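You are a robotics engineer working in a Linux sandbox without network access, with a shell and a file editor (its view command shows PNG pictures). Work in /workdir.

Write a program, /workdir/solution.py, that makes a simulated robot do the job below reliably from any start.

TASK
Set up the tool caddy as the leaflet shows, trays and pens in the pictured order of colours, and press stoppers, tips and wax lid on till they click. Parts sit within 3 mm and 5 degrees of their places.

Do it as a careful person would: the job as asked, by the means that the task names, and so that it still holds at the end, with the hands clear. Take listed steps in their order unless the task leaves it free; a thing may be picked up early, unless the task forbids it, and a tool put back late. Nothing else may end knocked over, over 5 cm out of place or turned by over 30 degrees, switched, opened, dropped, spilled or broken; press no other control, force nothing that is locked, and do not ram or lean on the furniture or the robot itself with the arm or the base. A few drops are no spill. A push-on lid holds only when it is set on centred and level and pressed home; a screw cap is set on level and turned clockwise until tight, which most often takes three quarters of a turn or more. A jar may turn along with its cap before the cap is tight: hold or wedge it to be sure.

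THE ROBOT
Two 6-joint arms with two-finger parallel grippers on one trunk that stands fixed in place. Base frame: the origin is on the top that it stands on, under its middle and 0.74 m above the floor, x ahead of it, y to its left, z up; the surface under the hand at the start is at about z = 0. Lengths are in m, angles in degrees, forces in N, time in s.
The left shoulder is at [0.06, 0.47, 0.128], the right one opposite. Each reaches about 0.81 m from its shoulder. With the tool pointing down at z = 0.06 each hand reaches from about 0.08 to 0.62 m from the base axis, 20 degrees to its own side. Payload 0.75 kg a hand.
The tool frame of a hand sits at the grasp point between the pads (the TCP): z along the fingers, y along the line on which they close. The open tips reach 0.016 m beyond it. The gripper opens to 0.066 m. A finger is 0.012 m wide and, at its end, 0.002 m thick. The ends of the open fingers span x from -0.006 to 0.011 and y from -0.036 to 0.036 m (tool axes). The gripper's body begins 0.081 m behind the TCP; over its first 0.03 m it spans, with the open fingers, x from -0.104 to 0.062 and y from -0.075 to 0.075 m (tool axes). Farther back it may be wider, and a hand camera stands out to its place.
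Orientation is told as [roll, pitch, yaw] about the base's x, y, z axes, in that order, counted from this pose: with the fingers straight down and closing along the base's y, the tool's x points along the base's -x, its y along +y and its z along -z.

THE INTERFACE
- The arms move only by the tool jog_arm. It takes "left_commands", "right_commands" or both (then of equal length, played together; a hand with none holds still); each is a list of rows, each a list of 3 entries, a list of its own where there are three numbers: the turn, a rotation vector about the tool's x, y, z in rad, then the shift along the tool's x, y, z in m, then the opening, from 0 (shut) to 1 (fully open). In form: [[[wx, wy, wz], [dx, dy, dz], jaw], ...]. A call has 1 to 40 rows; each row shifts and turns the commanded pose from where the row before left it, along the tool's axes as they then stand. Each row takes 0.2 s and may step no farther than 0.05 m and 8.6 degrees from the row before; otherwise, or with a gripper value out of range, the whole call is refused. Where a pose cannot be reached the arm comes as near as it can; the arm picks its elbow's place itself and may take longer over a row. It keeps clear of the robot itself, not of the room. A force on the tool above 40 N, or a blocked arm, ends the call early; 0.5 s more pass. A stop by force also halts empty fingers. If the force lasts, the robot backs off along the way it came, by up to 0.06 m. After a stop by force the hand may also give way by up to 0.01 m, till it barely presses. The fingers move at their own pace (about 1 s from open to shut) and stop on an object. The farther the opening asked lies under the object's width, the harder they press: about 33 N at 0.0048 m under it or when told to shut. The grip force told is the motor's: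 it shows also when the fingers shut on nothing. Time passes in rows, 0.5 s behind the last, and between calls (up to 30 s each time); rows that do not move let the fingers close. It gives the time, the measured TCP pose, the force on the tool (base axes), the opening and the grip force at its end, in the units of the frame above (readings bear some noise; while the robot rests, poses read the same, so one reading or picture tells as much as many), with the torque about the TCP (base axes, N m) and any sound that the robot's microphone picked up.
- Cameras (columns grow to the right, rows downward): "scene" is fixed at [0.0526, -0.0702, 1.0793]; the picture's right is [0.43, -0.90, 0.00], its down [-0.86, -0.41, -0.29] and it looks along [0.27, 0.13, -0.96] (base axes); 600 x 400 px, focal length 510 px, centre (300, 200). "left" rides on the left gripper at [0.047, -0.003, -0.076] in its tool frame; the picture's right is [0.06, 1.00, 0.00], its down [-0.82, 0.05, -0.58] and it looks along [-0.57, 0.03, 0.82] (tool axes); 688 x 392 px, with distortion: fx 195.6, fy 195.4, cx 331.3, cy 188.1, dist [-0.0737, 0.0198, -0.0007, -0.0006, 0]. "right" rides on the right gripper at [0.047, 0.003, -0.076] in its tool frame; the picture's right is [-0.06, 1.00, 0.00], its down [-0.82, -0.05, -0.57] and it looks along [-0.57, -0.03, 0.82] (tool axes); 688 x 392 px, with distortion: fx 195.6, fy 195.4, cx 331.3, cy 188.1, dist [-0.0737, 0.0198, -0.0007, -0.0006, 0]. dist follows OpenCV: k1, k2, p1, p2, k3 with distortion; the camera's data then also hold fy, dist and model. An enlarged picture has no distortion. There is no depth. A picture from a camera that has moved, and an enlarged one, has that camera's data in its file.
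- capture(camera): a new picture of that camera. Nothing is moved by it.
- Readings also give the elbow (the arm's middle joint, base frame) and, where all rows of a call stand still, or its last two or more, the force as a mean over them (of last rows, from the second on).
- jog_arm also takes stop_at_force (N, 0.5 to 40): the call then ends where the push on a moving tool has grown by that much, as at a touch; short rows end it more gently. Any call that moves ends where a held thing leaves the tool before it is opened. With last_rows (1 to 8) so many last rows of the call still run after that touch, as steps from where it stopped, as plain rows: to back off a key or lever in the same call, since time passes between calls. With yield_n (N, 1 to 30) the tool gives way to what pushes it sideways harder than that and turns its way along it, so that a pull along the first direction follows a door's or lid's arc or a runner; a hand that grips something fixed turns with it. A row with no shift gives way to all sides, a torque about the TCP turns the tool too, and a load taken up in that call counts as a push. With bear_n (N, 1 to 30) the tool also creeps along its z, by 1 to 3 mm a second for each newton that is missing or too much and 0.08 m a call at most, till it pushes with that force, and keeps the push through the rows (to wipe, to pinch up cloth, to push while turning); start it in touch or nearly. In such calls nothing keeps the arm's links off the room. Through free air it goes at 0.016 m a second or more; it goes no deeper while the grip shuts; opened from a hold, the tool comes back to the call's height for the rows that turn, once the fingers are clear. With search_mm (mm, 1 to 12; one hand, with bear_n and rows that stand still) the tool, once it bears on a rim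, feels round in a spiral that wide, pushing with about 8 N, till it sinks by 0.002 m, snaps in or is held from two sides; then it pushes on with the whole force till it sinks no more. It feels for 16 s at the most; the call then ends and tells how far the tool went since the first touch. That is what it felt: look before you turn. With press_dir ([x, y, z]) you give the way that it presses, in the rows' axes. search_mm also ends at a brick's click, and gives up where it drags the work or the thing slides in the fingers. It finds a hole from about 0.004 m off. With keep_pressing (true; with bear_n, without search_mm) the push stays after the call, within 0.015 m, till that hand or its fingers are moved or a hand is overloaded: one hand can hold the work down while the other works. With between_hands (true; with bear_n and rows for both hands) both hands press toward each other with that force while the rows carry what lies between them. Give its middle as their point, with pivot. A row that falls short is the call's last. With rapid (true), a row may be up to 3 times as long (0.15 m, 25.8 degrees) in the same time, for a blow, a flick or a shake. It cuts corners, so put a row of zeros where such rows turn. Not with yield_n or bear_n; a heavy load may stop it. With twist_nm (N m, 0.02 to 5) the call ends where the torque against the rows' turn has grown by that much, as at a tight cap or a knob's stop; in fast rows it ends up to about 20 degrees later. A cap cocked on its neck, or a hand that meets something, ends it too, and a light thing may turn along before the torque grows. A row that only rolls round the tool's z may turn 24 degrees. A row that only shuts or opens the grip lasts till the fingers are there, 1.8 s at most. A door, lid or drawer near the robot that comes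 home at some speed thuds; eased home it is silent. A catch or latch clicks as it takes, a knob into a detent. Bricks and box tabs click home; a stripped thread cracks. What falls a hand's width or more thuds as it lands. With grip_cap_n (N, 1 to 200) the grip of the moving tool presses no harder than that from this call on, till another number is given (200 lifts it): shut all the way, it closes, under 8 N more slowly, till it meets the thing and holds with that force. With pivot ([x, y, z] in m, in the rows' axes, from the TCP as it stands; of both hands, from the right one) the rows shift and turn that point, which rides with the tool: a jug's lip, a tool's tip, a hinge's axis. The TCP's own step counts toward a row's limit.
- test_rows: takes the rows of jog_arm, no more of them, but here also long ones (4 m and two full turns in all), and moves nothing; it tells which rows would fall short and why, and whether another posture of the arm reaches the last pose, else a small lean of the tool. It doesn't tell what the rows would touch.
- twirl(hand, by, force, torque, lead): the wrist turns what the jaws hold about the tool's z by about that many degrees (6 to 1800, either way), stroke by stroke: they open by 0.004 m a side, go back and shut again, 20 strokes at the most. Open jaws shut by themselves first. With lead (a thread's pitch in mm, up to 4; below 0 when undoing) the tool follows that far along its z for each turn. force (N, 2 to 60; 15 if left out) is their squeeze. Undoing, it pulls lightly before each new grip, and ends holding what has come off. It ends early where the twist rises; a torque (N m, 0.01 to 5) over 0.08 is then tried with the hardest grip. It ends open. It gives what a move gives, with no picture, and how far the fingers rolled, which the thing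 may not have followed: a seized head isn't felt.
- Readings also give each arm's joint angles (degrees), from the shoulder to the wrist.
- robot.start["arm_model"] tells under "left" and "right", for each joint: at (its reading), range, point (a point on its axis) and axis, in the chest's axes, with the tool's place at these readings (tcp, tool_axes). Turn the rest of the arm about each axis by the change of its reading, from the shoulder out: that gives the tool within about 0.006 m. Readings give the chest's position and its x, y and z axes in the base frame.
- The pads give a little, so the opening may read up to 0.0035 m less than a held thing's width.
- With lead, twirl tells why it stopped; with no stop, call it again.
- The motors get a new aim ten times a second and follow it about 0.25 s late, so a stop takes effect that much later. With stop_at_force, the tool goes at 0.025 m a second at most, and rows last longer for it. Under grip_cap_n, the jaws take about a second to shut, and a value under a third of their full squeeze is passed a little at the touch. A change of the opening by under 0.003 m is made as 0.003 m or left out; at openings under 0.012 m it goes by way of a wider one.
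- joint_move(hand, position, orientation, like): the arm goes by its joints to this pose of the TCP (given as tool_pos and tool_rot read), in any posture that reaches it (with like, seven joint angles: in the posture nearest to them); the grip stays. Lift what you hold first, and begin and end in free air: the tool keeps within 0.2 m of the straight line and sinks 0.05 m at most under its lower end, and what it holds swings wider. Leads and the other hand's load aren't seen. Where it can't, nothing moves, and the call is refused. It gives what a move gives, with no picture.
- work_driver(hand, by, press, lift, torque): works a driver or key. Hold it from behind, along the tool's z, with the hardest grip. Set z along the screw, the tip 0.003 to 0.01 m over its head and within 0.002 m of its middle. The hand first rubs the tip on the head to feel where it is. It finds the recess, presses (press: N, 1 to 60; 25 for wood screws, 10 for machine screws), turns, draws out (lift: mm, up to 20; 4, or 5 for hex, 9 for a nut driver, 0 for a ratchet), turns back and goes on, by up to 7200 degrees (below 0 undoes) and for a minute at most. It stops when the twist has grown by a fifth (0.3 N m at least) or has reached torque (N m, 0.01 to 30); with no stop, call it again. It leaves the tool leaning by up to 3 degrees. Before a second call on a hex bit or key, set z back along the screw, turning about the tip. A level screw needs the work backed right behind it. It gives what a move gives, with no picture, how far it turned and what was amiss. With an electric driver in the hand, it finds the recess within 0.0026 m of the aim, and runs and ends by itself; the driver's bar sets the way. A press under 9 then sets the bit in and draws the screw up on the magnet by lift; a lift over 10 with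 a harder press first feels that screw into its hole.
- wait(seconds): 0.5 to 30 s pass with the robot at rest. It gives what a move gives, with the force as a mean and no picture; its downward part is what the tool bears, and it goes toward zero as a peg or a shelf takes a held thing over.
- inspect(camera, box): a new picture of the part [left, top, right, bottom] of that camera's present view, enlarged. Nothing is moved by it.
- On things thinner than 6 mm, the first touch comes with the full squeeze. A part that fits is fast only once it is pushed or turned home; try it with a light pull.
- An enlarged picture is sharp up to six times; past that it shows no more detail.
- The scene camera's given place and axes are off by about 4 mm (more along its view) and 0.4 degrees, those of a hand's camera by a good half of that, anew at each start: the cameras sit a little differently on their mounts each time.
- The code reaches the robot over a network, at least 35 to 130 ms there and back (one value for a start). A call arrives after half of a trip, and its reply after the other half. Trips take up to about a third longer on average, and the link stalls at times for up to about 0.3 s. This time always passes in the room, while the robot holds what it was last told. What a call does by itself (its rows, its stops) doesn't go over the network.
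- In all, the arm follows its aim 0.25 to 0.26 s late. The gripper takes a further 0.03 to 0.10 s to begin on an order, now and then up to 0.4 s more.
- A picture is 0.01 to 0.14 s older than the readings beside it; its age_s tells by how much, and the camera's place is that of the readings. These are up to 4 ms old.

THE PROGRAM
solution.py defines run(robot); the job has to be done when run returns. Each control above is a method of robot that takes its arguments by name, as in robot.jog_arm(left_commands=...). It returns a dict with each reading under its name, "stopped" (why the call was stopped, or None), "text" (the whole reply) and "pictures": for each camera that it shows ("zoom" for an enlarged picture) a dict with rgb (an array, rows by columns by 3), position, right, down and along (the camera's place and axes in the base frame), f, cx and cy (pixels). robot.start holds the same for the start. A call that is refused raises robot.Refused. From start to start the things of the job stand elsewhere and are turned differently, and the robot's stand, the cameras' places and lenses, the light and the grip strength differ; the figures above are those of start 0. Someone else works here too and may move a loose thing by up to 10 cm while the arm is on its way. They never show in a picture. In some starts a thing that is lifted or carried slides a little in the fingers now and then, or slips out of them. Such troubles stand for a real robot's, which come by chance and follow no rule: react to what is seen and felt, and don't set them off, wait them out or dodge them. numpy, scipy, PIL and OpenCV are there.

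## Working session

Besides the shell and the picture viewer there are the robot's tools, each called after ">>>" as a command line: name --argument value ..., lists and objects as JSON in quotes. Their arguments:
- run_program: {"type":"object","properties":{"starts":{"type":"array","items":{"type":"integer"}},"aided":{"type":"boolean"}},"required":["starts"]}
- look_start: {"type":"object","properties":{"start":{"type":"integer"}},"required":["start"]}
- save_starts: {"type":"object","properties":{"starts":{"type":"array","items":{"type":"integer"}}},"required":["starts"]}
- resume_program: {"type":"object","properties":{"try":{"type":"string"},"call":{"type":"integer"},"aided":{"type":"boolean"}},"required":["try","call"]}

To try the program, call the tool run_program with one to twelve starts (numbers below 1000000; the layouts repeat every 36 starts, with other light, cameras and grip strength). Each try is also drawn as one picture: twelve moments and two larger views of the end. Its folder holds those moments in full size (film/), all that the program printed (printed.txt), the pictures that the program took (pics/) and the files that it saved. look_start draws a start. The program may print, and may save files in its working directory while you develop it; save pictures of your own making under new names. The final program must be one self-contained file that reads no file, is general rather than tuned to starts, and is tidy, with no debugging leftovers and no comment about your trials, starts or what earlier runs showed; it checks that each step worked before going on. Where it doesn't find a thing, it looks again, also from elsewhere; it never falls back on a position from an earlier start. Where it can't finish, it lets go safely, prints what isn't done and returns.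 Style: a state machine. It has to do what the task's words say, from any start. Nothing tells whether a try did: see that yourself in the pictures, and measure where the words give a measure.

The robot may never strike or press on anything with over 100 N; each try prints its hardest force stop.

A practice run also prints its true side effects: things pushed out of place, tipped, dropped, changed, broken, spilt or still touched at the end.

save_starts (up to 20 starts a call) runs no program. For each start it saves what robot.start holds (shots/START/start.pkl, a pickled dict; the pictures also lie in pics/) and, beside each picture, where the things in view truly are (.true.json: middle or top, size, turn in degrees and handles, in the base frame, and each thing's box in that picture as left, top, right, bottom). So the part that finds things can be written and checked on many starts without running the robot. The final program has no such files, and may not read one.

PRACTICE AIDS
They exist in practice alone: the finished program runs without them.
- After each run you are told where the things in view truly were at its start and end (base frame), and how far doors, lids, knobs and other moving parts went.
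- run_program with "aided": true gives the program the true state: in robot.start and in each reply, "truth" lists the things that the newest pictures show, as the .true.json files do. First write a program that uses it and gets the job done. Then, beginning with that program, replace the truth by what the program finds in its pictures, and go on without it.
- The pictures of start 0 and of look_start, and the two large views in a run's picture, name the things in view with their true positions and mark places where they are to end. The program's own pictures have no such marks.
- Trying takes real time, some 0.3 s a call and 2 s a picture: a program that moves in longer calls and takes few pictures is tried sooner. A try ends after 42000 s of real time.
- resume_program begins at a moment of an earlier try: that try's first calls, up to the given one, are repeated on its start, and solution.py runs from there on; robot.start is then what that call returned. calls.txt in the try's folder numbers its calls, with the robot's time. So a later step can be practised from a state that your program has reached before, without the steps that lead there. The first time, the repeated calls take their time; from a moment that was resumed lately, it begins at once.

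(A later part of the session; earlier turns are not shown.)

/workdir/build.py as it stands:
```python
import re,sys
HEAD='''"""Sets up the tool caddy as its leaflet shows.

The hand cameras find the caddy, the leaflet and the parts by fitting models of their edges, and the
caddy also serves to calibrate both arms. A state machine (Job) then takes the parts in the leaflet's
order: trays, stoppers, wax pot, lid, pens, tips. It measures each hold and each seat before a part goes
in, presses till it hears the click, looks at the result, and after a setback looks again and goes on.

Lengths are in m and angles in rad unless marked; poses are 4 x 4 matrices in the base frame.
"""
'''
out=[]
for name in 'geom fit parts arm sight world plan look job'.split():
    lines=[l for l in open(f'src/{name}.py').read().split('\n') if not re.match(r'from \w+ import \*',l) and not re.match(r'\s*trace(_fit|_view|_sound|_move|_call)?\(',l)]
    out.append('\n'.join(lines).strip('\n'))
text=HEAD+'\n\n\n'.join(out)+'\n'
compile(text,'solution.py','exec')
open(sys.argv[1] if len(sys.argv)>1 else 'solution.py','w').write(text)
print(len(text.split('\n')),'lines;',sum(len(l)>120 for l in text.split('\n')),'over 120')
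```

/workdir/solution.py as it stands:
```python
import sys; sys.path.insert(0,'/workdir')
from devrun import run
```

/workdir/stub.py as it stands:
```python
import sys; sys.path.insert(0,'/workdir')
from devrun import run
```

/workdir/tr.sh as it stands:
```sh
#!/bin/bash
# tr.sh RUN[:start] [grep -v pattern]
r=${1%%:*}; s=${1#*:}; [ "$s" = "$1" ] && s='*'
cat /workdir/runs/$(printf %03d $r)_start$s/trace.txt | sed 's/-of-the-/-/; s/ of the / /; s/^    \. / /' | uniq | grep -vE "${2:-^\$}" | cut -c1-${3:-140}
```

>>> resume_program --try "040_start1415" --call 441

```text
start 1415: the program ran to its end; ended at 776 s after 29 calls; force stops 0; side effects: none; picture: runs/044_start1415/film.png
truly, at the start (base frame, m): tool caddy middle [0.33, 0.08, 0.017], turned -90.0 degrees; spouted tray middle [0.068, 0.181, 0.009], turned 39.0 degrees; spouted tray middle [0.6, 0.4, 0.009], turned -61.0 degrees; spouted tray middle [0.221, 0.483, 0.009], turned 148.0 degrees; spouted tray middle [0.332, 0.321, 0.009], turned 148.0 degrees; resin pen middle [0.314, -0.307, 0.019], turned -85.0 degrees; resin pen middle [0.305, -0.21, 0.019], turned -85.0 degrees; resin pen middle [0.31, -0.259, 0.019], turned -85.0 degrees; wax pot middle [0.32, -0.105, 0.011], turned 160.0 degrees; spout stopper middle [0.506, 0.29, 0.005], turned -125.0 degrees; spout stopper middle [0.439, 0.436, 0.005], turned -149.0 degrees; spout stopper middle [0.464, 0.215, 0.005], turned 5.0 degrees; spout stopper middle [0.426, 0.341, 0.005], turned 17.0 degrees; placer tip middle [0.46, 0.08, 0.007], turned 58.0 degrees; placer tip middle [0.409, -0.22, 0.007], turned 143.0 degrees; placer tip middle [0.211, -0.198, 0.007], turned 101.0 degrees
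truly, at the end (base frame, m): tool caddy middle [0.33, 0.08, 0.017], turned -90.0 degrees; spouted tray middle [0.305, 0.176, 0.021], turned -90.0 degrees; spouted tray middle [0.305, 0.112, 0.021], turned -90.0 degrees; spouted tray middle [0.304, 0.048, 0.021], turned -90.0 degrees; spouted tray middle [0.303, -0.016, 0.021], turned -90.0 degrees; resin pen middle [0.388, 0.176, 0.068], turned 159.0 degrees; resin pen middle [0.388, 0.116, 0.068], turned -28.0 degrees; resin pen middle [0.31, -0.262, 0.019], turned -85.0 degrees; wax pot middle [0.388, -0.016, 0.023], turned -13.0 degrees; spout stopper middle [0.342, 0.112, 0.029], turned 90.0 degrees; spout stopper middle [0.342, 0.176, 0.029], turned 90.0 degrees; spout stopper middle [0.341, 0.048, 0.029], turned 89.0 degrees; spout stopper middle [0.34, -0.016, 0.029], turned 90.0 degrees; placer tip middle [0.291, 0.262, 0.007], turned 155.0 degrees; placer tip middle [0.409, -0.22, 0.007], turned 143.0 degrees; placer tip middle [0.211, -0.198, 0.007], turned 101.0 degrees
Not done: teal pen, tip of the purple pen, tip of the orange pen, tip of the teal pen
```

```bash
cd /workdir && ./tr.sh 44 "settle" | head -50
```

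```text
[441 t=725 cpu=0] lay_down 
[445 t=733 cpu=0] choose 
[445 t=733 cpu=0] locate orange pen
 examine orange pen 137 1.35/0.04 1.91/0.07
 fit 137_examine-orange-pen 0.91 [0.3 -0.3 0.6][-1.3 0.5 24.9]
[447 t=736 cpu=1] plan 
 plan left True 13.80 [-0.0 -0.0 -1.0] [0.0 -0.0 -1.0]
[447 t=736 cpu=3] pick 
 fit 138_lying-orange-pen 0.88 [-0.5 -0.5 0.5][0.4 -0.2 1.9]
 width 12.60 32.80
 fit 139_held-orange-pen 0.91 [-0.4 0.9 0.7][-0.4 0.1 -0.6]
[456 t=756 cpu=3] carry 
[457 t=761 cpu=3] align 
 fit 140_held-orange-pen 0.88 [-0.0 -0.2 0.1][-0.0 -0.0 -0.0]
 fit 141_caddy 0.93 [-0.1 0.1 0.5][-0.2 0.4 -0.0]
 fit 142_caddy 0.84 [0.1 0.0 -0.5][0.1 0.2 0.1]
[460 t=761 cpu=4] insert orange pen
 miss [-0.6 0.0 18.9] [-0.1 0.2 0.1] force [0.1 0.1 1.5]
 miss [-0.1 -0.4 3.2] [0.1 0.0 0.2] force [0.9 -1.0 2.8]
[464 t=767 cpu=4] press 
 miss [-0.1 -0.4 3.2] [0.1 0.0 0.2] force [0.9 -1.0 2.8]
 miss [-0.2 -0.2 2.9] [-0.1 -0.2 0.2] force [6.6 -7.7 4.0]
[468 t=773 cpu=4] check orange pen
 fit 143_caddy 0.92 [0.3 0.1 -0.0][0.3 -0.3 0.1]
 fit 143_seated-orange-pen 0.96 [-1.2 -0.2 1.9][-0.5 0.4 0.4]
[470 t=776 cpu=4] choose 
[470 t=776 cpu=4] locate teal pen
```

```bash
cd /workdir && echo '{"halt":"sum(t.setbacks for t in job.world.things)+job.setbacks>7"}' > conf.json && python build.py && cp solution.py built_045.py && wc -l solution.py && awk 'length>120' solution.py | wc -l && grep -nE "trace|open\(|pickle|import " solution.py | head -20 && python -c "
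import solution; print('ok')"; python -c "print([(2028+37*k,(2028+37*k)%36) for k in range(24)])"
```

```text
2540 lines; 0 over 120
2539 solution.py
0
10:import itertools
11:import math
13:import cv2
14:import numpy as np
446:    def __init__(self, T, score=0.0, information=None, traces=()):
447:        self.T, self.score, self.traces = T, score, traces
468:    traces = visible()
469:    if traces and slide:
470:        first = traces[0]
477:        traces = visible()
481:            traces = visible()
482:        if not traces:
484:        radii = [float(np.clip(reach * share * t.scale, 3.0, 40.0)) for t in traces]
485:        for t, radius in zip(traces, radii):
489:            for t, radius in zip(traces, radii):
496:    weights = [t.match(T, 1.0)[1].sum() * 1.3 / t.weight.sum() for t in traces]
497:    return Fit(T, float(np.average(weights, weights=[len(t) for t in traces])), H, traces)
613:        return min(self.alike(T), key=lambda A: -np.trace(A[:3, :3].T @ other[:3, :3]))
672:    def open(self):
1762:        like = lambda g, arm, R: g.arm is arm and np.trace(R.T @ (T @ g.G)[:3, :3]) > 1 + 2 * math.cos(20 * RAD)
ok
[(2028, 12), (2065, 13), (2102, 14), (2139, 15), (2176, 16), (2213, 17), (2250, 18), (2287, 19), (2324, 20), (2361, 21), (2398, 22), (2435, 23), (2472, 24), (2509, 25), (2546, 26), (2583, 27), (2620, 28), (2657, 29), (2694, 30), (2731, 31), (2768, 32), (2805, 33), (2842, 34), (2879, 35)]
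```

>>> run_program --starts '[2028,2065,2102,2139,2176,2213,2250,2287,2324,2361,2398,2435]'

```text
start 2028: the program ran to its end; ended at 966 s after 596 calls; force stops 0; side effects: none; picture: runs/045_start2028/film.png
truly, at the start (base frame, m): tool caddy middle [0.342, -0.012, 0.017], turned -87.0 degrees; spouted tray middle [0.382, 0.282, 0.009], turned -53.0 degrees; spouted tray middle [0.169, 0.194, 0.009], turned -178.0 degrees; spouted tray middle [0.178, 0.328, 0.009], turned 18.0 degrees; spouted tray middle [0.154, -0.001, 0.009], turned 86.0 degrees; resin pen middle [0.226, -0.351, 0.019], turned -117.0 degrees; resin pen middle [0.271, -0.263, 0.019], turned -117.0 degrees; resin pen middle [0.248, -0.308, 0.019], turned -117.0 degrees; wax pot middle [0.467, -0.144, 0.011], turned -85.0 degrees; spout stopper middle [0.486, -0.087, 0.005], turned -90.0 degrees; spout stopper middle [0.549, 0.224, 0.005], turned -177.0 degrees; spout stopper middle [0.363, 0.163, 0.005], turned 49.0 degrees; spout stopper middle [0.519, 0.172, 0.005], turned 59.0 degrees; placer tip middle [0.315, -0.184, 0.007], turned -105.0 degrees; placer tip middle [0.386, -0.341, 0.007], turned -59.0 degrees; placer tip middle [0.394, -0.482, 0.007], turned -84.0 degrees
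truly, at the end (base frame, m): tool caddy middle [0.306, -0.017, 0.017], turned -81.0 degrees; spouted tray middle [0.265, 0.073, 0.021], turned -81.0 degrees; spouted tray middle [0.275, 0.01, 0.021], turned -81.0 degrees; spouted tray middle [0.285, -0.053, 0.021], turned -80.0 degrees; spouted tray middle [0.296, -0.116, 0.021], turned -81.0 degrees; resin pen middle [0.348, 0.086, 0.068], turned 98.0 degrees; resin pen middle [0.357, 0.027, 0.068], turned 90.0 degrees; resin pen middle [0.367, -0.032, 0.068], turned -135.0 degrees; wax pot middle [0.378, -0.102, 0.023], turned -14.0 degrees; spout stopper middle [0.332, -0.11, 0.029], turned 99.0 degrees; spout stopper middle [0.301, 0.079, 0.029], turned 99.0 degrees; spout stopper middle [0.321, -0.047, 0.029], turned 99.0 degrees; spout stopper middle [0.312, 0.016, 0.029], turned 99.0 degrees; placer tip middle [0.367, -0.032, 0.129], turned -81.0 degrees; placer tip middle [0.357, 0.027, 0.129], turned -81.0 degrees; placer tip middle [0.348, 0.087, 0.129], turned -80.0 degrees
The caddy is set up.

start 2065: the program ran to its end; ended at 1448 s after 892 calls; force stops 0; side effects: caddy pen orange is still touched; picture: runs/045_start2065/film.png
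truly, at the start (base frame, m): tool caddy middle [0.331, -0.042, 0.017], turned -91.0 degrees; spouted tray middle [0.389, 0.214, 0.009], turned 26.0 degrees; spouted tray middle [0.463, 0.094, 0.009], turned 178.0 degrees; spouted tray middle [0.569, 0.308, 0.009], turned 110.0 degrees; spouted tray middle [0.121, 0.289, 0.009], turned 162.0 degrees; resin pen middle [0.24, -0.375, 0.019], turned -114.0 degrees; resin pen middle [0.279, -0.285, 0.019], turned -114.0 degrees; resin pen middle [0.259, -0.331, 0.019], turned -114.0 degrees; wax pot middle [0.208, -0.186, 0.011], turned -104.0 degrees; spout stopper middle [0.324, 0.149, 0.005], turned -1.0 degrees; spout stopper middle [0.265, 0.173, 0.005], turned -50.0 degrees; spout stopper middle [0.332, 0.312, 0.005], turned 78.0 degrees; spout stopper middle [0.267, 0.298, 0.005], turned -127.0 degrees; placer tip middle [0.32, -0.223, 0.007], turned -155.0 degrees; placer tip middle [0.475, -0.319, 0.007], turned 47.0 degrees; placer tip middle [0.381, -0.29, 0.007], turned -176.0 degrees
truly, at the end (base frame, m): tool caddy middle [0.332, -0.042, 0.017], turned -91.0 degrees; spouted tray middle [0.308, 0.055, 0.021], turned -91.0 degrees; spouted tray middle [0.307, -0.009, 0.021], turned -90.0 degrees; spouted tray middle [0.306, -0.073, 0.021], turned -91.0 degrees; spouted tray middle [0.305, -0.138, 0.021], turned -91.0 degrees; resin pen middle [0.391, 0.053, 0.068], turned 56.0 degrees; resin pen middle [0.115, -0.062, 0.265], turned -144.0 degrees; resin pen middle [0.389, -0.066, 0.068], turned 51.0 degrees; spout stopper middle [0.344, -0.01, 0.029], turned 89.0 degrees; spout stopper middle [0.343, -0.074, 0.029], turned 89.0 degrees; spout stopper middle [0.342, -0.138, 0.029], turned 89.0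 degrees; spout stopper middle [0.345, 0.054, 0.029], turned 89.0 degrees; placer tip middle [0.102, -0.068, 0.326], turned -90.0 degrees; placer tip middle [0.391, 0.053, 0.129], turned -91.0 degrees; placer tip middle [0.389, -0.066, 0.129], turned -91.0 degrees; wax pot lid middle [0.388, -0.138, 0.033], turned -22.0 degrees
blue tray: it has moved
tip of the orange pen: its blade can't be made out
tip of the orange pen: it is not in its seat
tip of the orange pen: it was not where it was thought to be
tip of the orange pen: it was not where it was thought to be
tip of the orange pen: it was not where it was thought to be
tip of the orange pen: it was not where it was thought to be
tip of the orange pen: the arm fell short
tip of the orange pen: the arm fell short
orange pen: it was not where it was thought to be
orange pen: it was not where it was thought to be
orange pen: no grasp takes it to its place
orange pen: no grasp takes it to its place
orange pen: no grasp takes it to its place
orange pen: no grasp takes it to its place
orange pen: no grasp takes it to its place
orange pen: no grasp takes it to its place
orange pen: the arm fell short
orange pen: the arm fell short
orange pen: the arm fell short
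orange pen: the arm fell short
orange pen: the arm fell short
orange pen: the arm fell short
Not done: orange pen, tip of the orange pen

start 2102: the program ran to its end; ended at 1075 s after 623 calls; force stops 0; side effects: none; picture: runs/045_start2102/film.png
truly, at the start (base frame, m): tool caddy middle [0.28, 0.03, 0.017], turned -90.0 degrees; spouted tray middle [0.446, 0.479, 0.009], turned 100.0 degrees; spouted tray middle [0.419, 0.348, 0.009], turned -31.0 degrees; spouted tray middle [0.269, 0.468, 0.009], turned -99.0 degrees; spouted tray middle [0.203, 0.231, 0.009], turned -64.0 degrees; resin pen middle [0.257, -0.319, 0.019], turned -90.0 degrees; resin pen middle [0.257, -0.221, 0.019], turned -90.0 degrees; resin pen middle [0.257, -0.271, 0.019], turned -90.0 degrees; wax pot middle [0.084, 0.011, 0.011], turned -96.0 degrees; spout stopper middle [0.4, 0.187, 0.005], turned -7.0 degrees; spout stopper middle [0.282, 0.388, 0.005], turned 46.0 degrees; spout stopper middle [0.31, 0.202, 0.005], turned -162.0 degrees; spout stopper middle [0.391, -0.008, 0.005], turned 106.0 degrees; placer tip middle [0.286, -0.156, 0.007], turned -152.0 degrees; placer tip middle [0.285, -0.402, 0.007], turned -110.0 degrees; placer tip middle [0.085, -0.24, 0.007], turned 62.0 degrees
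truly, at the end (base frame, m): tool caddy middle [0.28, 0.03, 0.017], turned -90.0 degrees; spouted tray middle [0.255, 0.126, 0.021], turned -90.0 degrees; spouted tray middle [0.254, 0.062, 0.021], turned -90.0 degrees; spouted tray middle [0.254, -0.002, 0.021], turned -90.0 degrees; spouted tray middle [0.255, -0.066, 0.021], turned -90.0 degrees; resin pen middle [0.338, 0.127, 0.068], turned 113.0 degrees; resin pen middle [0.338, 0.066, 0.068], turned 98.0 degrees; resin pen middle [0.338, 0.006, 0.068], turned 170.0 degrees; wax pot middle [0.338, -0.066, 0.023], turned -169.0 degrees; spout stopper middle [0.291, -0.003, 0.029], turned 90.0 degrees; spout stopper middle [0.292, 0.126, 0.029], turned 90.0 degrees; spout stopper middle [0.292, -0.066, 0.029], turned 90.0 degrees; spout stopper middle [0.291, 0.062, 0.029], turned 90.0 degrees; placer tip middle [0.339, 0.066, 0.13], turned 91.0 degrees; placer tip middle [0.338, 0.126, 0.129], turned 90.0 degrees; placer tip middle [0.338, 0.006, 0.13], turned 88.0 degrees
tip of the orange pen: it has moved
The caddy is set up.

start 2139: the program ran to its end; ended at 1024 s after 626 calls; force stops 0; side effects: none; picture: runs/045_start2139/film.png
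truly, at the start (base frame, m): tool caddy middle [0.349, 0.023, 0.017], turned -95.0 degrees; spouted tray middle [0.427, 0.316, 0.009], turned -153.0 degrees; spouted tray middle [0.321, 0.247, 0.009], turned 156.0 degrees; spouted tray middle [0.256, 0.368, 0.009], turned -80.0 degrees; spouted tray middle [0.302, 0.495, 0.009], turned -36.0 degrees; resin pen middle [0.349, -0.349, 0.019], turned -84.0 degrees; resin pen middle [0.339, -0.252, 0.019], turned -84.0 degrees; resin pen middle [0.344, -0.301, 0.019], turned -84.0 degrees; wax pot middle [0.181, 0.123, 0.011], turned 65.0 degrees; spout stopper middle [0.45, 0.423, 0.005], turned 102.0 degrees; spout stopper middle [0.083, 0.111, 0.005], turned -35.0 degrees; spout stopper middle [0.444, 0.206, 0.005], turned -123.0 degrees; spout stopper middle [0.204, 0.271, 0.005], turned 135.0 degrees; placer tip middle [0.18, -0.062, 0.007], turned 144.0 degrees; placer tip middle [0.531, -0.207, 0.007], turned 179.0 degrees; placer tip middle [0.531, -0.279, 0.007], turned 31.0 degrees
truly, at the end (base frame, m): tool caddy middle [0.349, 0.023, 0.017], turned -95.0 degrees; spouted tray middle [0.332, 0.12, 0.021], turned -95.0 degrees; spouted tray middle [0.327, 0.056, 0.021], turned -95.0 degrees; spouted tray middle [0.321, -0.007, 0.021], turned -95.0 degrees; spouted tray middle [0.315, -0.071, 0.021], turned -95.0 degrees; resin pen middle [0.415, 0.113, 0.068], turned 110.0 degrees; resin pen middle [0.41, 0.053, 0.068], turned 92.0 degrees; resin pen middle [0.405, -0.007, 0.068], turned 77.0 degrees; wax pot middle [0.399, -0.078, 0.023], turned 30.0 degrees; spout stopper middle [0.352, -0.074, 0.029], turned 85.0 degrees; spout stopper middle [0.369, 0.117, 0.029], turned 85.0 degrees; spout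 stopper middle [0.363, 0.053, 0.029], turned 85.0 degrees; spout stopper middle [0.358, -0.011, 0.029], turned 85.0 degrees; placer tip middle [0.405, -0.007, 0.129], turned 85.0 degrees; placer tip middle [0.415, 0.113, 0.129], turned -96.0 degrees; placer tip middle [0.41, 0.053, 0.129], turned 85.0 degrees
The caddy is set up.

start 2176: the program ran to its end; ended at 979 s after 585 calls; force stops 0; side effects: none; picture: runs/045_start2176/film.png
truly, at the start (base frame, m): tool caddy middle [0.34, -0.045, 0.017], turned -94.0 degrees; spouted tray middle [0.512, 0.319, 0.009], turned 73.0 degrees; spouted tray middle [0.319, 0.215, 0.009], turned 80.0 degrees; spouted tray middle [0.419, 0.458, 0.009], turned -33.0 degrees; spouted tray middle [0.131, 0.069, 0.009], turned -129.0 degrees; resin pen middle [0.23, -0.35, 0.019], turned -73.0 degrees; resin pen middle [0.201, -0.256, 0.019], turned -73.0 degrees; resin pen middle [0.216, -0.304, 0.019], turned -73.0 degrees; wax pot middle [0.469, -0.169, 0.011], turned 89.0 degrees; spout stopper middle [0.434, 0.158, 0.005], turned 123.0 degrees; spout stopper middle [0.347, 0.161, 0.005], turned 90.0 degrees; spout stopper middle [0.314, 0.318, 0.005], turned -85.0 degrees; spout stopper middle [0.215, 0.337, 0.005], turned 23.0 degrees; placer tip middle [0.216, -0.154, 0.007], turned -175.0 degrees; placer tip middle [0.383, -0.25, 0.007], turned -179.0 degrees; placer tip middle [0.331, -0.268, 0.007], turned -112.0 degrees
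truly, at the end (base frame, m): tool caddy middle [0.34, -0.045, 0.017], turned -94.0 degrees; spouted tray middle [0.321, 0.052, 0.021], turned -94.0 degrees; spouted tray middle [0.317, -0.011, 0.021], turned -94.0 degrees; spouted tray middle [0.313, -0.075, 0.021], turned -94.0 degrees; spouted tray middle [0.308, -0.139, 0.021], turned -94.0 degrees; resin pen middle [0.405, 0.048, 0.068], turned -156.0 degrees; resin pen middle [0.401, -0.012, 0.068], turned 78.0 degrees; resin pen middle [0.397, -0.072, 0.068], turned 65.0 degrees; wax pot middle [0.392, -0.144, 0.023], turned 31.0 degrees; spout stopper middle [0.354, -0.014, 0.029], turned 86.0 degrees; spout stopper middle [0.345, -0.141, 0.029], turned -94.0 degrees; spout stopper middle [0.358, 0.05, 0.029], turned 86.0 degrees; spout stopper middle [0.35, -0.078, 0.029], turned 86.0 degrees; placer tip middle [0.397, -0.072, 0.129], turned -94.0 degrees; placer tip middle [0.401, -0.012, 0.129], turned -94.0 degrees; placer tip middle [0.405, 0.048, 0.129], turned -93.0 degrees
white tray: it has moved
The caddy is set up.

start 2213: the program ran to its end; ended at 1042 s after 632 calls; force stops 0; side effects: none; picture: runs/045_start2213/film.png
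truly, at the start (base frame, m): tool caddy middle [0.2, -0.035, 0.017], turned 180.0 degrees; spouted tray middle [0.394, 0.284, 0.009], turned -99.0 degrees; spouted tray middle [0.413, 0.192, 0.009], turned -93.0 degrees; spouted tray middle [0.251, 0.264, 0.009], turned 89.0 degrees; spouted tray middle [0.31, 0.11, 0.009], turned -105.0 degrees; resin pen middle [0.31, -0.416, 0.019], turned -108.0 degrees; resin pen middle [0.341, -0.323, 0.019], turned -108.0 degrees; resin pen middle [0.325, -0.371, 0.019], turned -108.0 degrees; wax pot middle [0.432, -0.196, 0.011], turned 141.0 degrees; spout stopper middle [0.366, 0.347, 0.005], turned 56.0 degrees; spout stopper middle [0.37, 0.031, 0.005], turned -88.0 degrees; spout stopper middle [0.42, 0.131, 0.005], turned -48.0 degrees; spout stopper middle [0.417, 0.083, 0.005], turned -4.0 degrees; placer tip middle [0.438, -0.011, 0.007], turned -12.0 degrees; placer tip middle [0.589, -0.382, 0.007], turned 104.0 degrees; placer tip middle [0.597, -0.291, 0.007], turned -105.0 degrees
truly, at the end (base frame, m): tool caddy middle [0.2, -0.036, 0.017], turned -180.0 degrees; spouted tray middle [0.296, -0.009, 0.021], turned -180.0 degrees; spouted tray middle [0.232, -0.009, 0.021], turned 180.0 degrees; spouted tray middle [0.169, -0.01, 0.021], turned 180.0 degrees; spouted tray middle [0.105, -0.01, 0.021], turned -180.0 degrees; resin pen middle [0.296, -0.094, 0.068], turned 108.0 degrees; resin pen middle [0.236, -0.094, 0.068], turned 36.0 degrees; resin pen middle [0.177, -0.094, 0.068], turned -173.0 degrees; wax pot middle [0.105, -0.093, 0.023], turned -44.0 degrees; spout stopper middle [0.105, -0.047, 0.029], turned 0.0 degrees; spout stopper middle [0.232, -0.046, 0.029], turned 0.0 degrees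; spout stopper middle [0.169, -0.047, 0.029], turned 0.0 degrees; spout stopper middle [0.296, -0.046, 0.029], turned -180.0 degrees; placer tip middle [0.177, -0.094, 0.129], turned 0.0 degrees; placer tip middle [0.236, -0.094, 0.129], turned -180.0 degrees; placer tip middle [0.296, -0.094, 0.129], turned 179.0 degrees
purple pen: there is no free way
The caddy is set up.

start 2250: the program ran to its end; ended at 1004 s after 617 calls; force stops 0; side effects: none; picture: runs/045_start2250/film.png
truly, at the start (base frame, m): tool caddy middle [0.299, -0.049, 0.017], turned -9.0 degrees; spouted tray middle [0.189, 0.332, 0.009], turned 18.0 degrees; spouted tray middle [0.497, 0.376, 0.009], turned 131.0 degrees; spouted tray middle [0.282, 0.342, 0.009], turned -9.0 degrees; spouted tray middle [0.318, 0.158, 0.009], turned 13.0 degrees; resin pen middle [0.226, -0.383, 0.019], turned -89.0 degrees; resin pen middle [0.225, -0.285, 0.019], turned -89.0 degrees; resin pen middle [0.225, -0.335, 0.019], turned -89.0 degrees; wax pot middle [0.194, -0.208, 0.011], turned -84.0 degrees; spout stopper middle [0.467, 0.257, 0.005], turned 145.0 degrees; spout stopper middle [0.154, 0.118, 0.005], turned 80.0 degrees; spout stopper middle [0.499, 0.107, 0.005], turned -141.0 degrees; spout stopper middle [0.403, 0.157, 0.005], turned -87.0 degrees; placer tip middle [0.501, -0.113, 0.007], turned -68.0 degrees; placer tip middle [0.483, -0.157, 0.007], turned 128.0 degrees; placer tip middle [0.438, -0.255, 0.007], turned -9.0 degrees
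truly, at the end (base frame, m): tool caddy middle [0.3, -0.047, 0.017], turned -9.0 degrees; spouted tray middle [0.201, -0.058, 0.021], turned -10.0 degrees; spouted tray middle [0.264, -0.068, 0.021], turned -9.0 degrees; spouted tray middle [0.328, -0.079, 0.021], turned -10.0 degrees; spouted tray middle [0.391, -0.089, 0.021], turned -10.0 degrees; resin pen middle [0.215, 0.025, 0.068], turned 117.0 degrees; resin pen middle [0.274, 0.016, 0.068], turned -171.0 degrees; resin pen middle [0.333, 0.006, 0.068], turned 178.0 degrees; wax pot middle [0.404, -0.006, 0.023], turned 42.0 degrees; spout stopper middle [0.27, -0.032, 0.029], turned -9.0 degrees; spout stopper middle [0.397, -0.052, 0.029], turned -9.0 degrees; spout stopper middle [0.207, -0.021, 0.029], turned -9.0 degrees; spout stopper middle [0.334, -0.042, 0.029], turned -9.0 degrees; placer tip middle [0.215, 0.026, 0.129], turned -8.0 degrees; placer tip middle [0.274, 0.016, 0.129], turned 170.0 degrees; placer tip middle [0.333, 0.006, 0.129], turned 170.0 degrees
The caddy is set up.

start 2287: the program ran to its end; ended at 968 s after 606 calls; force stops 0; side effects: none; picture: runs/045_start2287/film.png
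truly, at the start (base frame, m): tool caddy middle [0.33, -0.02, 0.017], turned -90.0 degrees; spouted tray middle [0.14, 0.117, 0.009], turned 33.0 degrees; spouted tray middle [0.318, 0.259, 0.009], turned 120.0 degrees; spouted tray middle [0.442, 0.318, 0.009], turned 92.0 degrees; spouted tray middle [0.143, -0.048, 0.009], turned 102.0 degrees; resin pen middle [0.307, -0.369, 0.019], turned -90.0 degrees; resin pen middle [0.307, -0.271, 0.019], turned -90.0 degrees; resin pen middle [0.307, -0.321, 0.019], turned -90.0 degrees; wax pot middle [0.319, -0.21, 0.011], turned -110.0 degrees; spout stopper middle [0.408, 0.443, 0.005], turned -65.0 degrees; spout stopper middle [0.341, 0.348, 0.005], turned 46.0 degrees; spout stopper middle [0.227, 0.145, 0.005], turned -170.0 degrees; placer tip middle [0.173, -0.204, 0.007], turned -62.0 degrees; placer tip middle [0.473, -0.36, 0.007], turned -53.0 degrees; placer tip middle [0.394, -0.436, 0.007], turned -146.0 degrees; wax pot lid middle [0.471, 0.015, 0.006], turned -10.0 degrees
truly, at the end (base frame, m): tool caddy middle [0.33, -0.02, 0.017], turned -90.0 degrees; spouted tray middle [0.304, 0.076, 0.021], turned -90.0 degrees; spouted tray middle [0.304, 0.012, 0.021], turned -90.0 degrees; spouted tray middle [0.305, -0.052, 0.021], turned -90.0 degrees; spouted tray middle [0.304, -0.116, 0.021], turned -91.0 degrees; resin pen middle [0.388, 0.076, 0.068], turned 97.0 degrees; resin pen middle [0.388, 0.016, 0.068], turned 99.0 degrees; resin pen middle [0.388, -0.045, 0.068], turned 66.0 degrees; wax pot middle [0.388, -0.115, 0.023], turned 157.0 degrees; spout stopper middle [0.341, -0.116, 0.029], turned -90.0 degrees; spout stopper middle [0.342, -0.052, 0.029], turned 90.0 degrees; spout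 stopper middle [0.341, 0.012, 0.029], turned 89.0 degrees; spout stopper middle [0.341, 0.076, 0.029], turned 90.0 degrees; placer tip middle [0.388, 0.016, 0.129], turned -90.0 degrees; placer tip middle [0.388, 0.076, 0.129], turned -90.0 degrees; placer tip middle [0.388, -0.045, 0.129], turned 90.0 degrees
The caddy is set up.

start 2324: the program ran to its end; ended at 1014 s after 640 calls; force stops 0; side effects: none; picture: runs/045_start2324/film.png
truly, at the start (base frame, m): tool caddy middle [0.33, -0.02, 0.017], turned -90.0 degrees; spouted tray middle [0.072, 0.117, 0.009], turned 35.0 degrees; spouted tray middle [0.184, 0.071, 0.009], turned 149.0 degrees; spouted tray middle [0.377, 0.395, 0.009], turned -36.0 degrees; spouted tray middle [0.277, 0.231, 0.009], turned 107.0 degrees; resin pen middle [0.213, -0.346, 0.019], turned -107.0 degrees; resin pen middle [0.242, -0.252, 0.019], turned -107.0 degrees; resin pen middle [0.227, -0.3, 0.019], turned -107.0 degrees; wax pot middle [0.109, -0.092, 0.011], turned 74.0 degrees; spout stopper middle [0.474, -0.024, 0.005], turned 82.0 degrees; spout stopper middle [0.467, 0.349, 0.005], turned -56.0 degrees; spout stopper middle [0.409, 0.201, 0.005], turned -73.0 degrees; spout stopper middle [0.173, 0.248, 0.005], turned 124.0 degrees; placer tip middle [0.187, -0.093, 0.007], turned -176.0 degrees; placer tip middle [0.419, -0.332, 0.007], turned 162.0 degrees; placer tip middle [0.245, -0.477, 0.007], turned 19.0 degrees
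truly, at the end (base frame, m): tool caddy middle [0.33, -0.02, 0.017], turned -90.0 degrees; spouted tray middle [0.305, 0.077, 0.021], turned -90.0 degrees; spouted tray middle [0.304, 0.013, 0.021], turned -90.0 degrees; spouted tray middle [0.304, -0.052, 0.021], turned -90.0 degrees; spouted tray middle [0.304, -0.116, 0.021], turned -90.0 degrees; resin pen middle [0.388, 0.076, 0.068], turned 121.0 degrees; resin pen middle [0.388, 0.016, 0.068], turned 84.0 degrees; resin pen middle [0.388, -0.044, 0.068], turned 96.0 degrees; wax pot middle [0.388, -0.117, 0.023], turned 49.0 degrees; spout stopper middle [0.342, 0.076, 0.029], turned 90.0 degrees; spout stopper middle [0.341, -0.116, 0.029], turned 90.0 degrees; spout stopper middle [0.341, 0.013, 0.029], turned 90.0 degrees; spout stopper middle [0.341, -0.052, 0.029], turned 90.0 degrees; placer tip middle [0.388, 0.016, 0.129], turned -91.0 degrees; placer tip middle [0.388, -0.044, 0.129], turned -91.0 degrees; placer tip middle [0.388, 0.076, 0.129], turned 90.0 degrees
stopper of the pink tray: it has moved
The caddy is set up.

start 2361: the program ran to its end; ended at 863 s after 547 calls; force stops 0; side effects: none; picture: runs/045_start2361/film.png
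truly, at the start (base frame, m): tool caddy middle [0.234, -0.029, 0.017], turned -89.0 degrees; spouted tray middle [0.236, 0.231, 0.009], turned -101.0 degrees; spouted tray middle [0.389, 0.176, 0.009], turned 72.0 degrees; spouted tray middle [0.285, 0.347, 0.009], turned -55.0 degrees; spouted tray middle [0.082, 0.153, 0.009], turned -175.0 degrees; resin pen middle [0.287, -0.411, 0.019], turned -96.0 degrees; resin pen middle [0.298, -0.314, 0.019], turned -96.0 degrees; resin pen middle [0.292, -0.363, 0.019], turned -96.0 degrees; wax pot middle [0.369, -0.172, 0.011], turned -140.0 degrees; spout stopper middle [0.37, 0.338, 0.005], turned 74.0 degrees; spout stopper middle [0.392, 0.285, 0.005], turned -36.0 degrees; spout stopper middle [0.541, 0.334, 0.005], turned -60.0 degrees; spout stopper middle [0.507, 0.252, 0.005], turned -87.0 degrees; placer tip middle [0.306, -0.208, 0.007], turned 156.0 degrees; placer tip middle [0.399, -0.314, 0.007], turned 131.0 degrees; wax pot lid middle [0.373, -0.074, 0.006], turned 60.0 degrees
truly, at the end (base frame, m): tool caddy middle [0.234, -0.029, 0.017], turned -89.0 degrees; spouted tray middle [0.206, 0.066, 0.021], turned -88.0 degrees; spouted tray middle [0.207, 0.003, 0.021], turned -89.0 degrees; spouted tray middle [0.209, -0.062, 0.021], turned -89.0 degrees; spouted tray middle [0.21, -0.125, 0.021], turned -89.0 degrees; resin pen middle [0.29, 0.069, 0.068], turned 83.0 degrees; resin pen middle [0.291, 0.009, 0.068], turned 86.0 degrees; resin pen middle [0.292, -0.052, 0.068], turned 54.0 degrees; wax pot middle [0.294, -0.123, 0.023], turned 130.0 degrees; spout stopper middle [0.246, -0.061, 0.029], turned 91.0 degrees; spout stopper middle [0.247, -0.124, 0.029], turned 91.0 degrees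; spout stopper middle [0.243, 0.067, 0.029], turned 92.0 degrees; spout stopper middle [0.244, 0.004, 0.029], turned -88.0 degrees; placer tip middle [0.292, -0.052, 0.129], turned -88.0 degrees; placer tip middle [0.291, 0.009, 0.129], turned -89.0 degrees; placer tip middle [0.29, 0.069, 0.129], turned -89.0 degrees
The caddy is set up.

start 2398: the program ran to its end; ended at 927 s after 590 calls; force stops 0; side effects: none; picture: runs/045_start2398/film.png
truly, at the start (base frame, m): tool caddy middle [0.345, -0.023, 0.017], turned -93.0 degrees; spouted tray middle [0.324, 0.259, 0.009], turned -93.0 degrees; spouted tray middle [0.191, 0.059, 0.009], turned -138.0 degrees; spouted tray middle [0.156, 0.324, 0.009], turned 85.0 degrees; spouted tray middle [0.257, 0.176, 0.009], turned -114.0 degrees; resin pen middle [0.361, -0.376, 0.019], turned -69.0 degrees; resin pen middle [0.326, -0.285, 0.019], turned -69.0 degrees; resin pen middle [0.344, -0.331, 0.019], turned -69.0 degrees; wax pot middle [0.102, -0.02, 0.011], turned 153.0 degrees; spout stopper middle [0.21, -0.028, 0.005], turned 95.0 degrees; spout stopper middle [0.162, 0.239, 0.005], turned -20.0 degrees; spout stopper middle [0.443, 0.357, 0.005], turned 13.0 degrees; spout stopper middle [0.436, 0.197, 0.005], turned -81.0 degrees; placer tip middle [0.313, -0.221, 0.007], turned -52.0 degrees; placer tip middle [0.189, -0.29, 0.007], turned 176.0 degrees; placer tip middle [0.509, -0.27, 0.007], turned -176.0 degrees
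truly, at the end (base frame, m): tool caddy middle [0.345, -0.023, 0.017], turned -93.0 degrees; spouted tray middle [0.325, 0.074, 0.021], turned -93.0 degrees; spouted tray middle [0.321, 0.011, 0.021], turned -93.0 degrees; spouted tray middle [0.318, -0.053, 0.021], turned -93.0 degrees; spouted tray middle [0.315, -0.118, 0.021], turned -93.0 degrees; resin pen middle [0.408, 0.07, 0.068], turned 126.0 degrees; resin pen middle [0.405, 0.011, 0.068], turned 68.0 degrees; resin pen middle [0.402, -0.05, 0.068], turned 171.0 degrees; wax pot middle [0.398, -0.122, 0.023], turned 136.0 degrees; spout stopper middle [0.358, 0.009, 0.029], turned 87.0 degrees; spout stopper middle [0.361, 0.072, 0.029], turned 87.0 degrees; spout stopper middle [0.352, -0.12, 0.029], turned 88.0 degrees; spout stopper middle [0.355, -0.055, 0.029], turned 87.0 degrees; placer tip middle [0.402, -0.05, 0.129], turned -93.0 degrees; placer tip middle [0.405, 0.011, 0.129], turned -92.0 degrees; placer tip middle [0.408, 0.07, 0.129], turned -93.0 degrees
The caddy is set up.

start 2435: the program ran to its end; ended at 985 s after 629 calls; force stops 0; side effects: none; picture: runs/045_start2435/film.png
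truly, at the start (base frame, m): tool caddy middle [0.333, 0.081, 0.017], turned -88.0 degrees; spouted tray middle [0.149, 0.237, 0.009], turned 115.0 degrees; spouted tray middle [0.489, 0.325, 0.009], turned 50.0 degrees; spouted tray middle [0.224, 0.535, 0.009], turned -50.0 degrees; spouted tray middle [0.334, 0.288, 0.009], turned -64.0 degrees; resin pen middle [0.406, -0.236, 0.019], turned -58.0 degrees; resin pen middle [0.354, -0.153, 0.019], turned -58.0 degrees; resin pen middle [0.381, -0.195, 0.019], turned -58.0 degrees; wax pot middle [0.199, 0.023, 0.011], turned -134.0 degrees; spout stopper middle [0.509, 0.413, 0.005], turned -28.0 degrees; spout stopper middle [0.466, 0.096, 0.005], turned 101.0 degrees; spout stopper middle [0.47, 0.48, 0.005], turned -123.0 degrees; spout stopper middle [0.196, 0.373, 0.005], turned 32.0 degrees; placer tip middle [0.119, 0.079, 0.007], turned 9.0 degrees; placer tip middle [0.198, -0.209, 0.007], turned 122.0 degrees; placer tip middle [0.162, -0.292, 0.007], turned -120.0 degrees
truly, at the end (base frame, m): tool caddy middle [0.333, 0.081, 0.017], turned -88.0 degrees; spouted tray middle [0.303, 0.176, 0.021], turned -88.0 degrees; spouted tray middle [0.305, 0.111, 0.021], turned -88.0 degrees; spouted tray middle [0.308, 0.048, 0.021], turned -88.0 degrees; spouted tray middle [0.311, -0.016, 0.021], turned -88.0 degrees; resin pen middle [0.387, 0.179, 0.068], turned 134.0 degrees; resin pen middle [0.389, 0.12, 0.068], turned -164.0 degrees; resin pen middle [0.392, 0.06, 0.068], turned -168.0 degrees; wax pot middle [0.394, -0.012, 0.023], turned 16.0 degrees; spout stopper middle [0.348, -0.015, 0.029], turned 92.0 degrees; spout stopper middle [0.342, 0.113, 0.029], turned -88.0 degrees; spout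 stopper middle [0.34, 0.178, 0.029], turned 92.0 degrees; spout stopper middle [0.345, 0.049, 0.029], turned 92.0 degrees; placer tip middle [0.389, 0.12, 0.129], turned 92.0 degrees; placer tip middle [0.392, 0.06, 0.129], turned 93.0 degrees; placer tip middle [0.387, 0.179, 0.129], turned 92.0 degrees
The caddy is set up.
```

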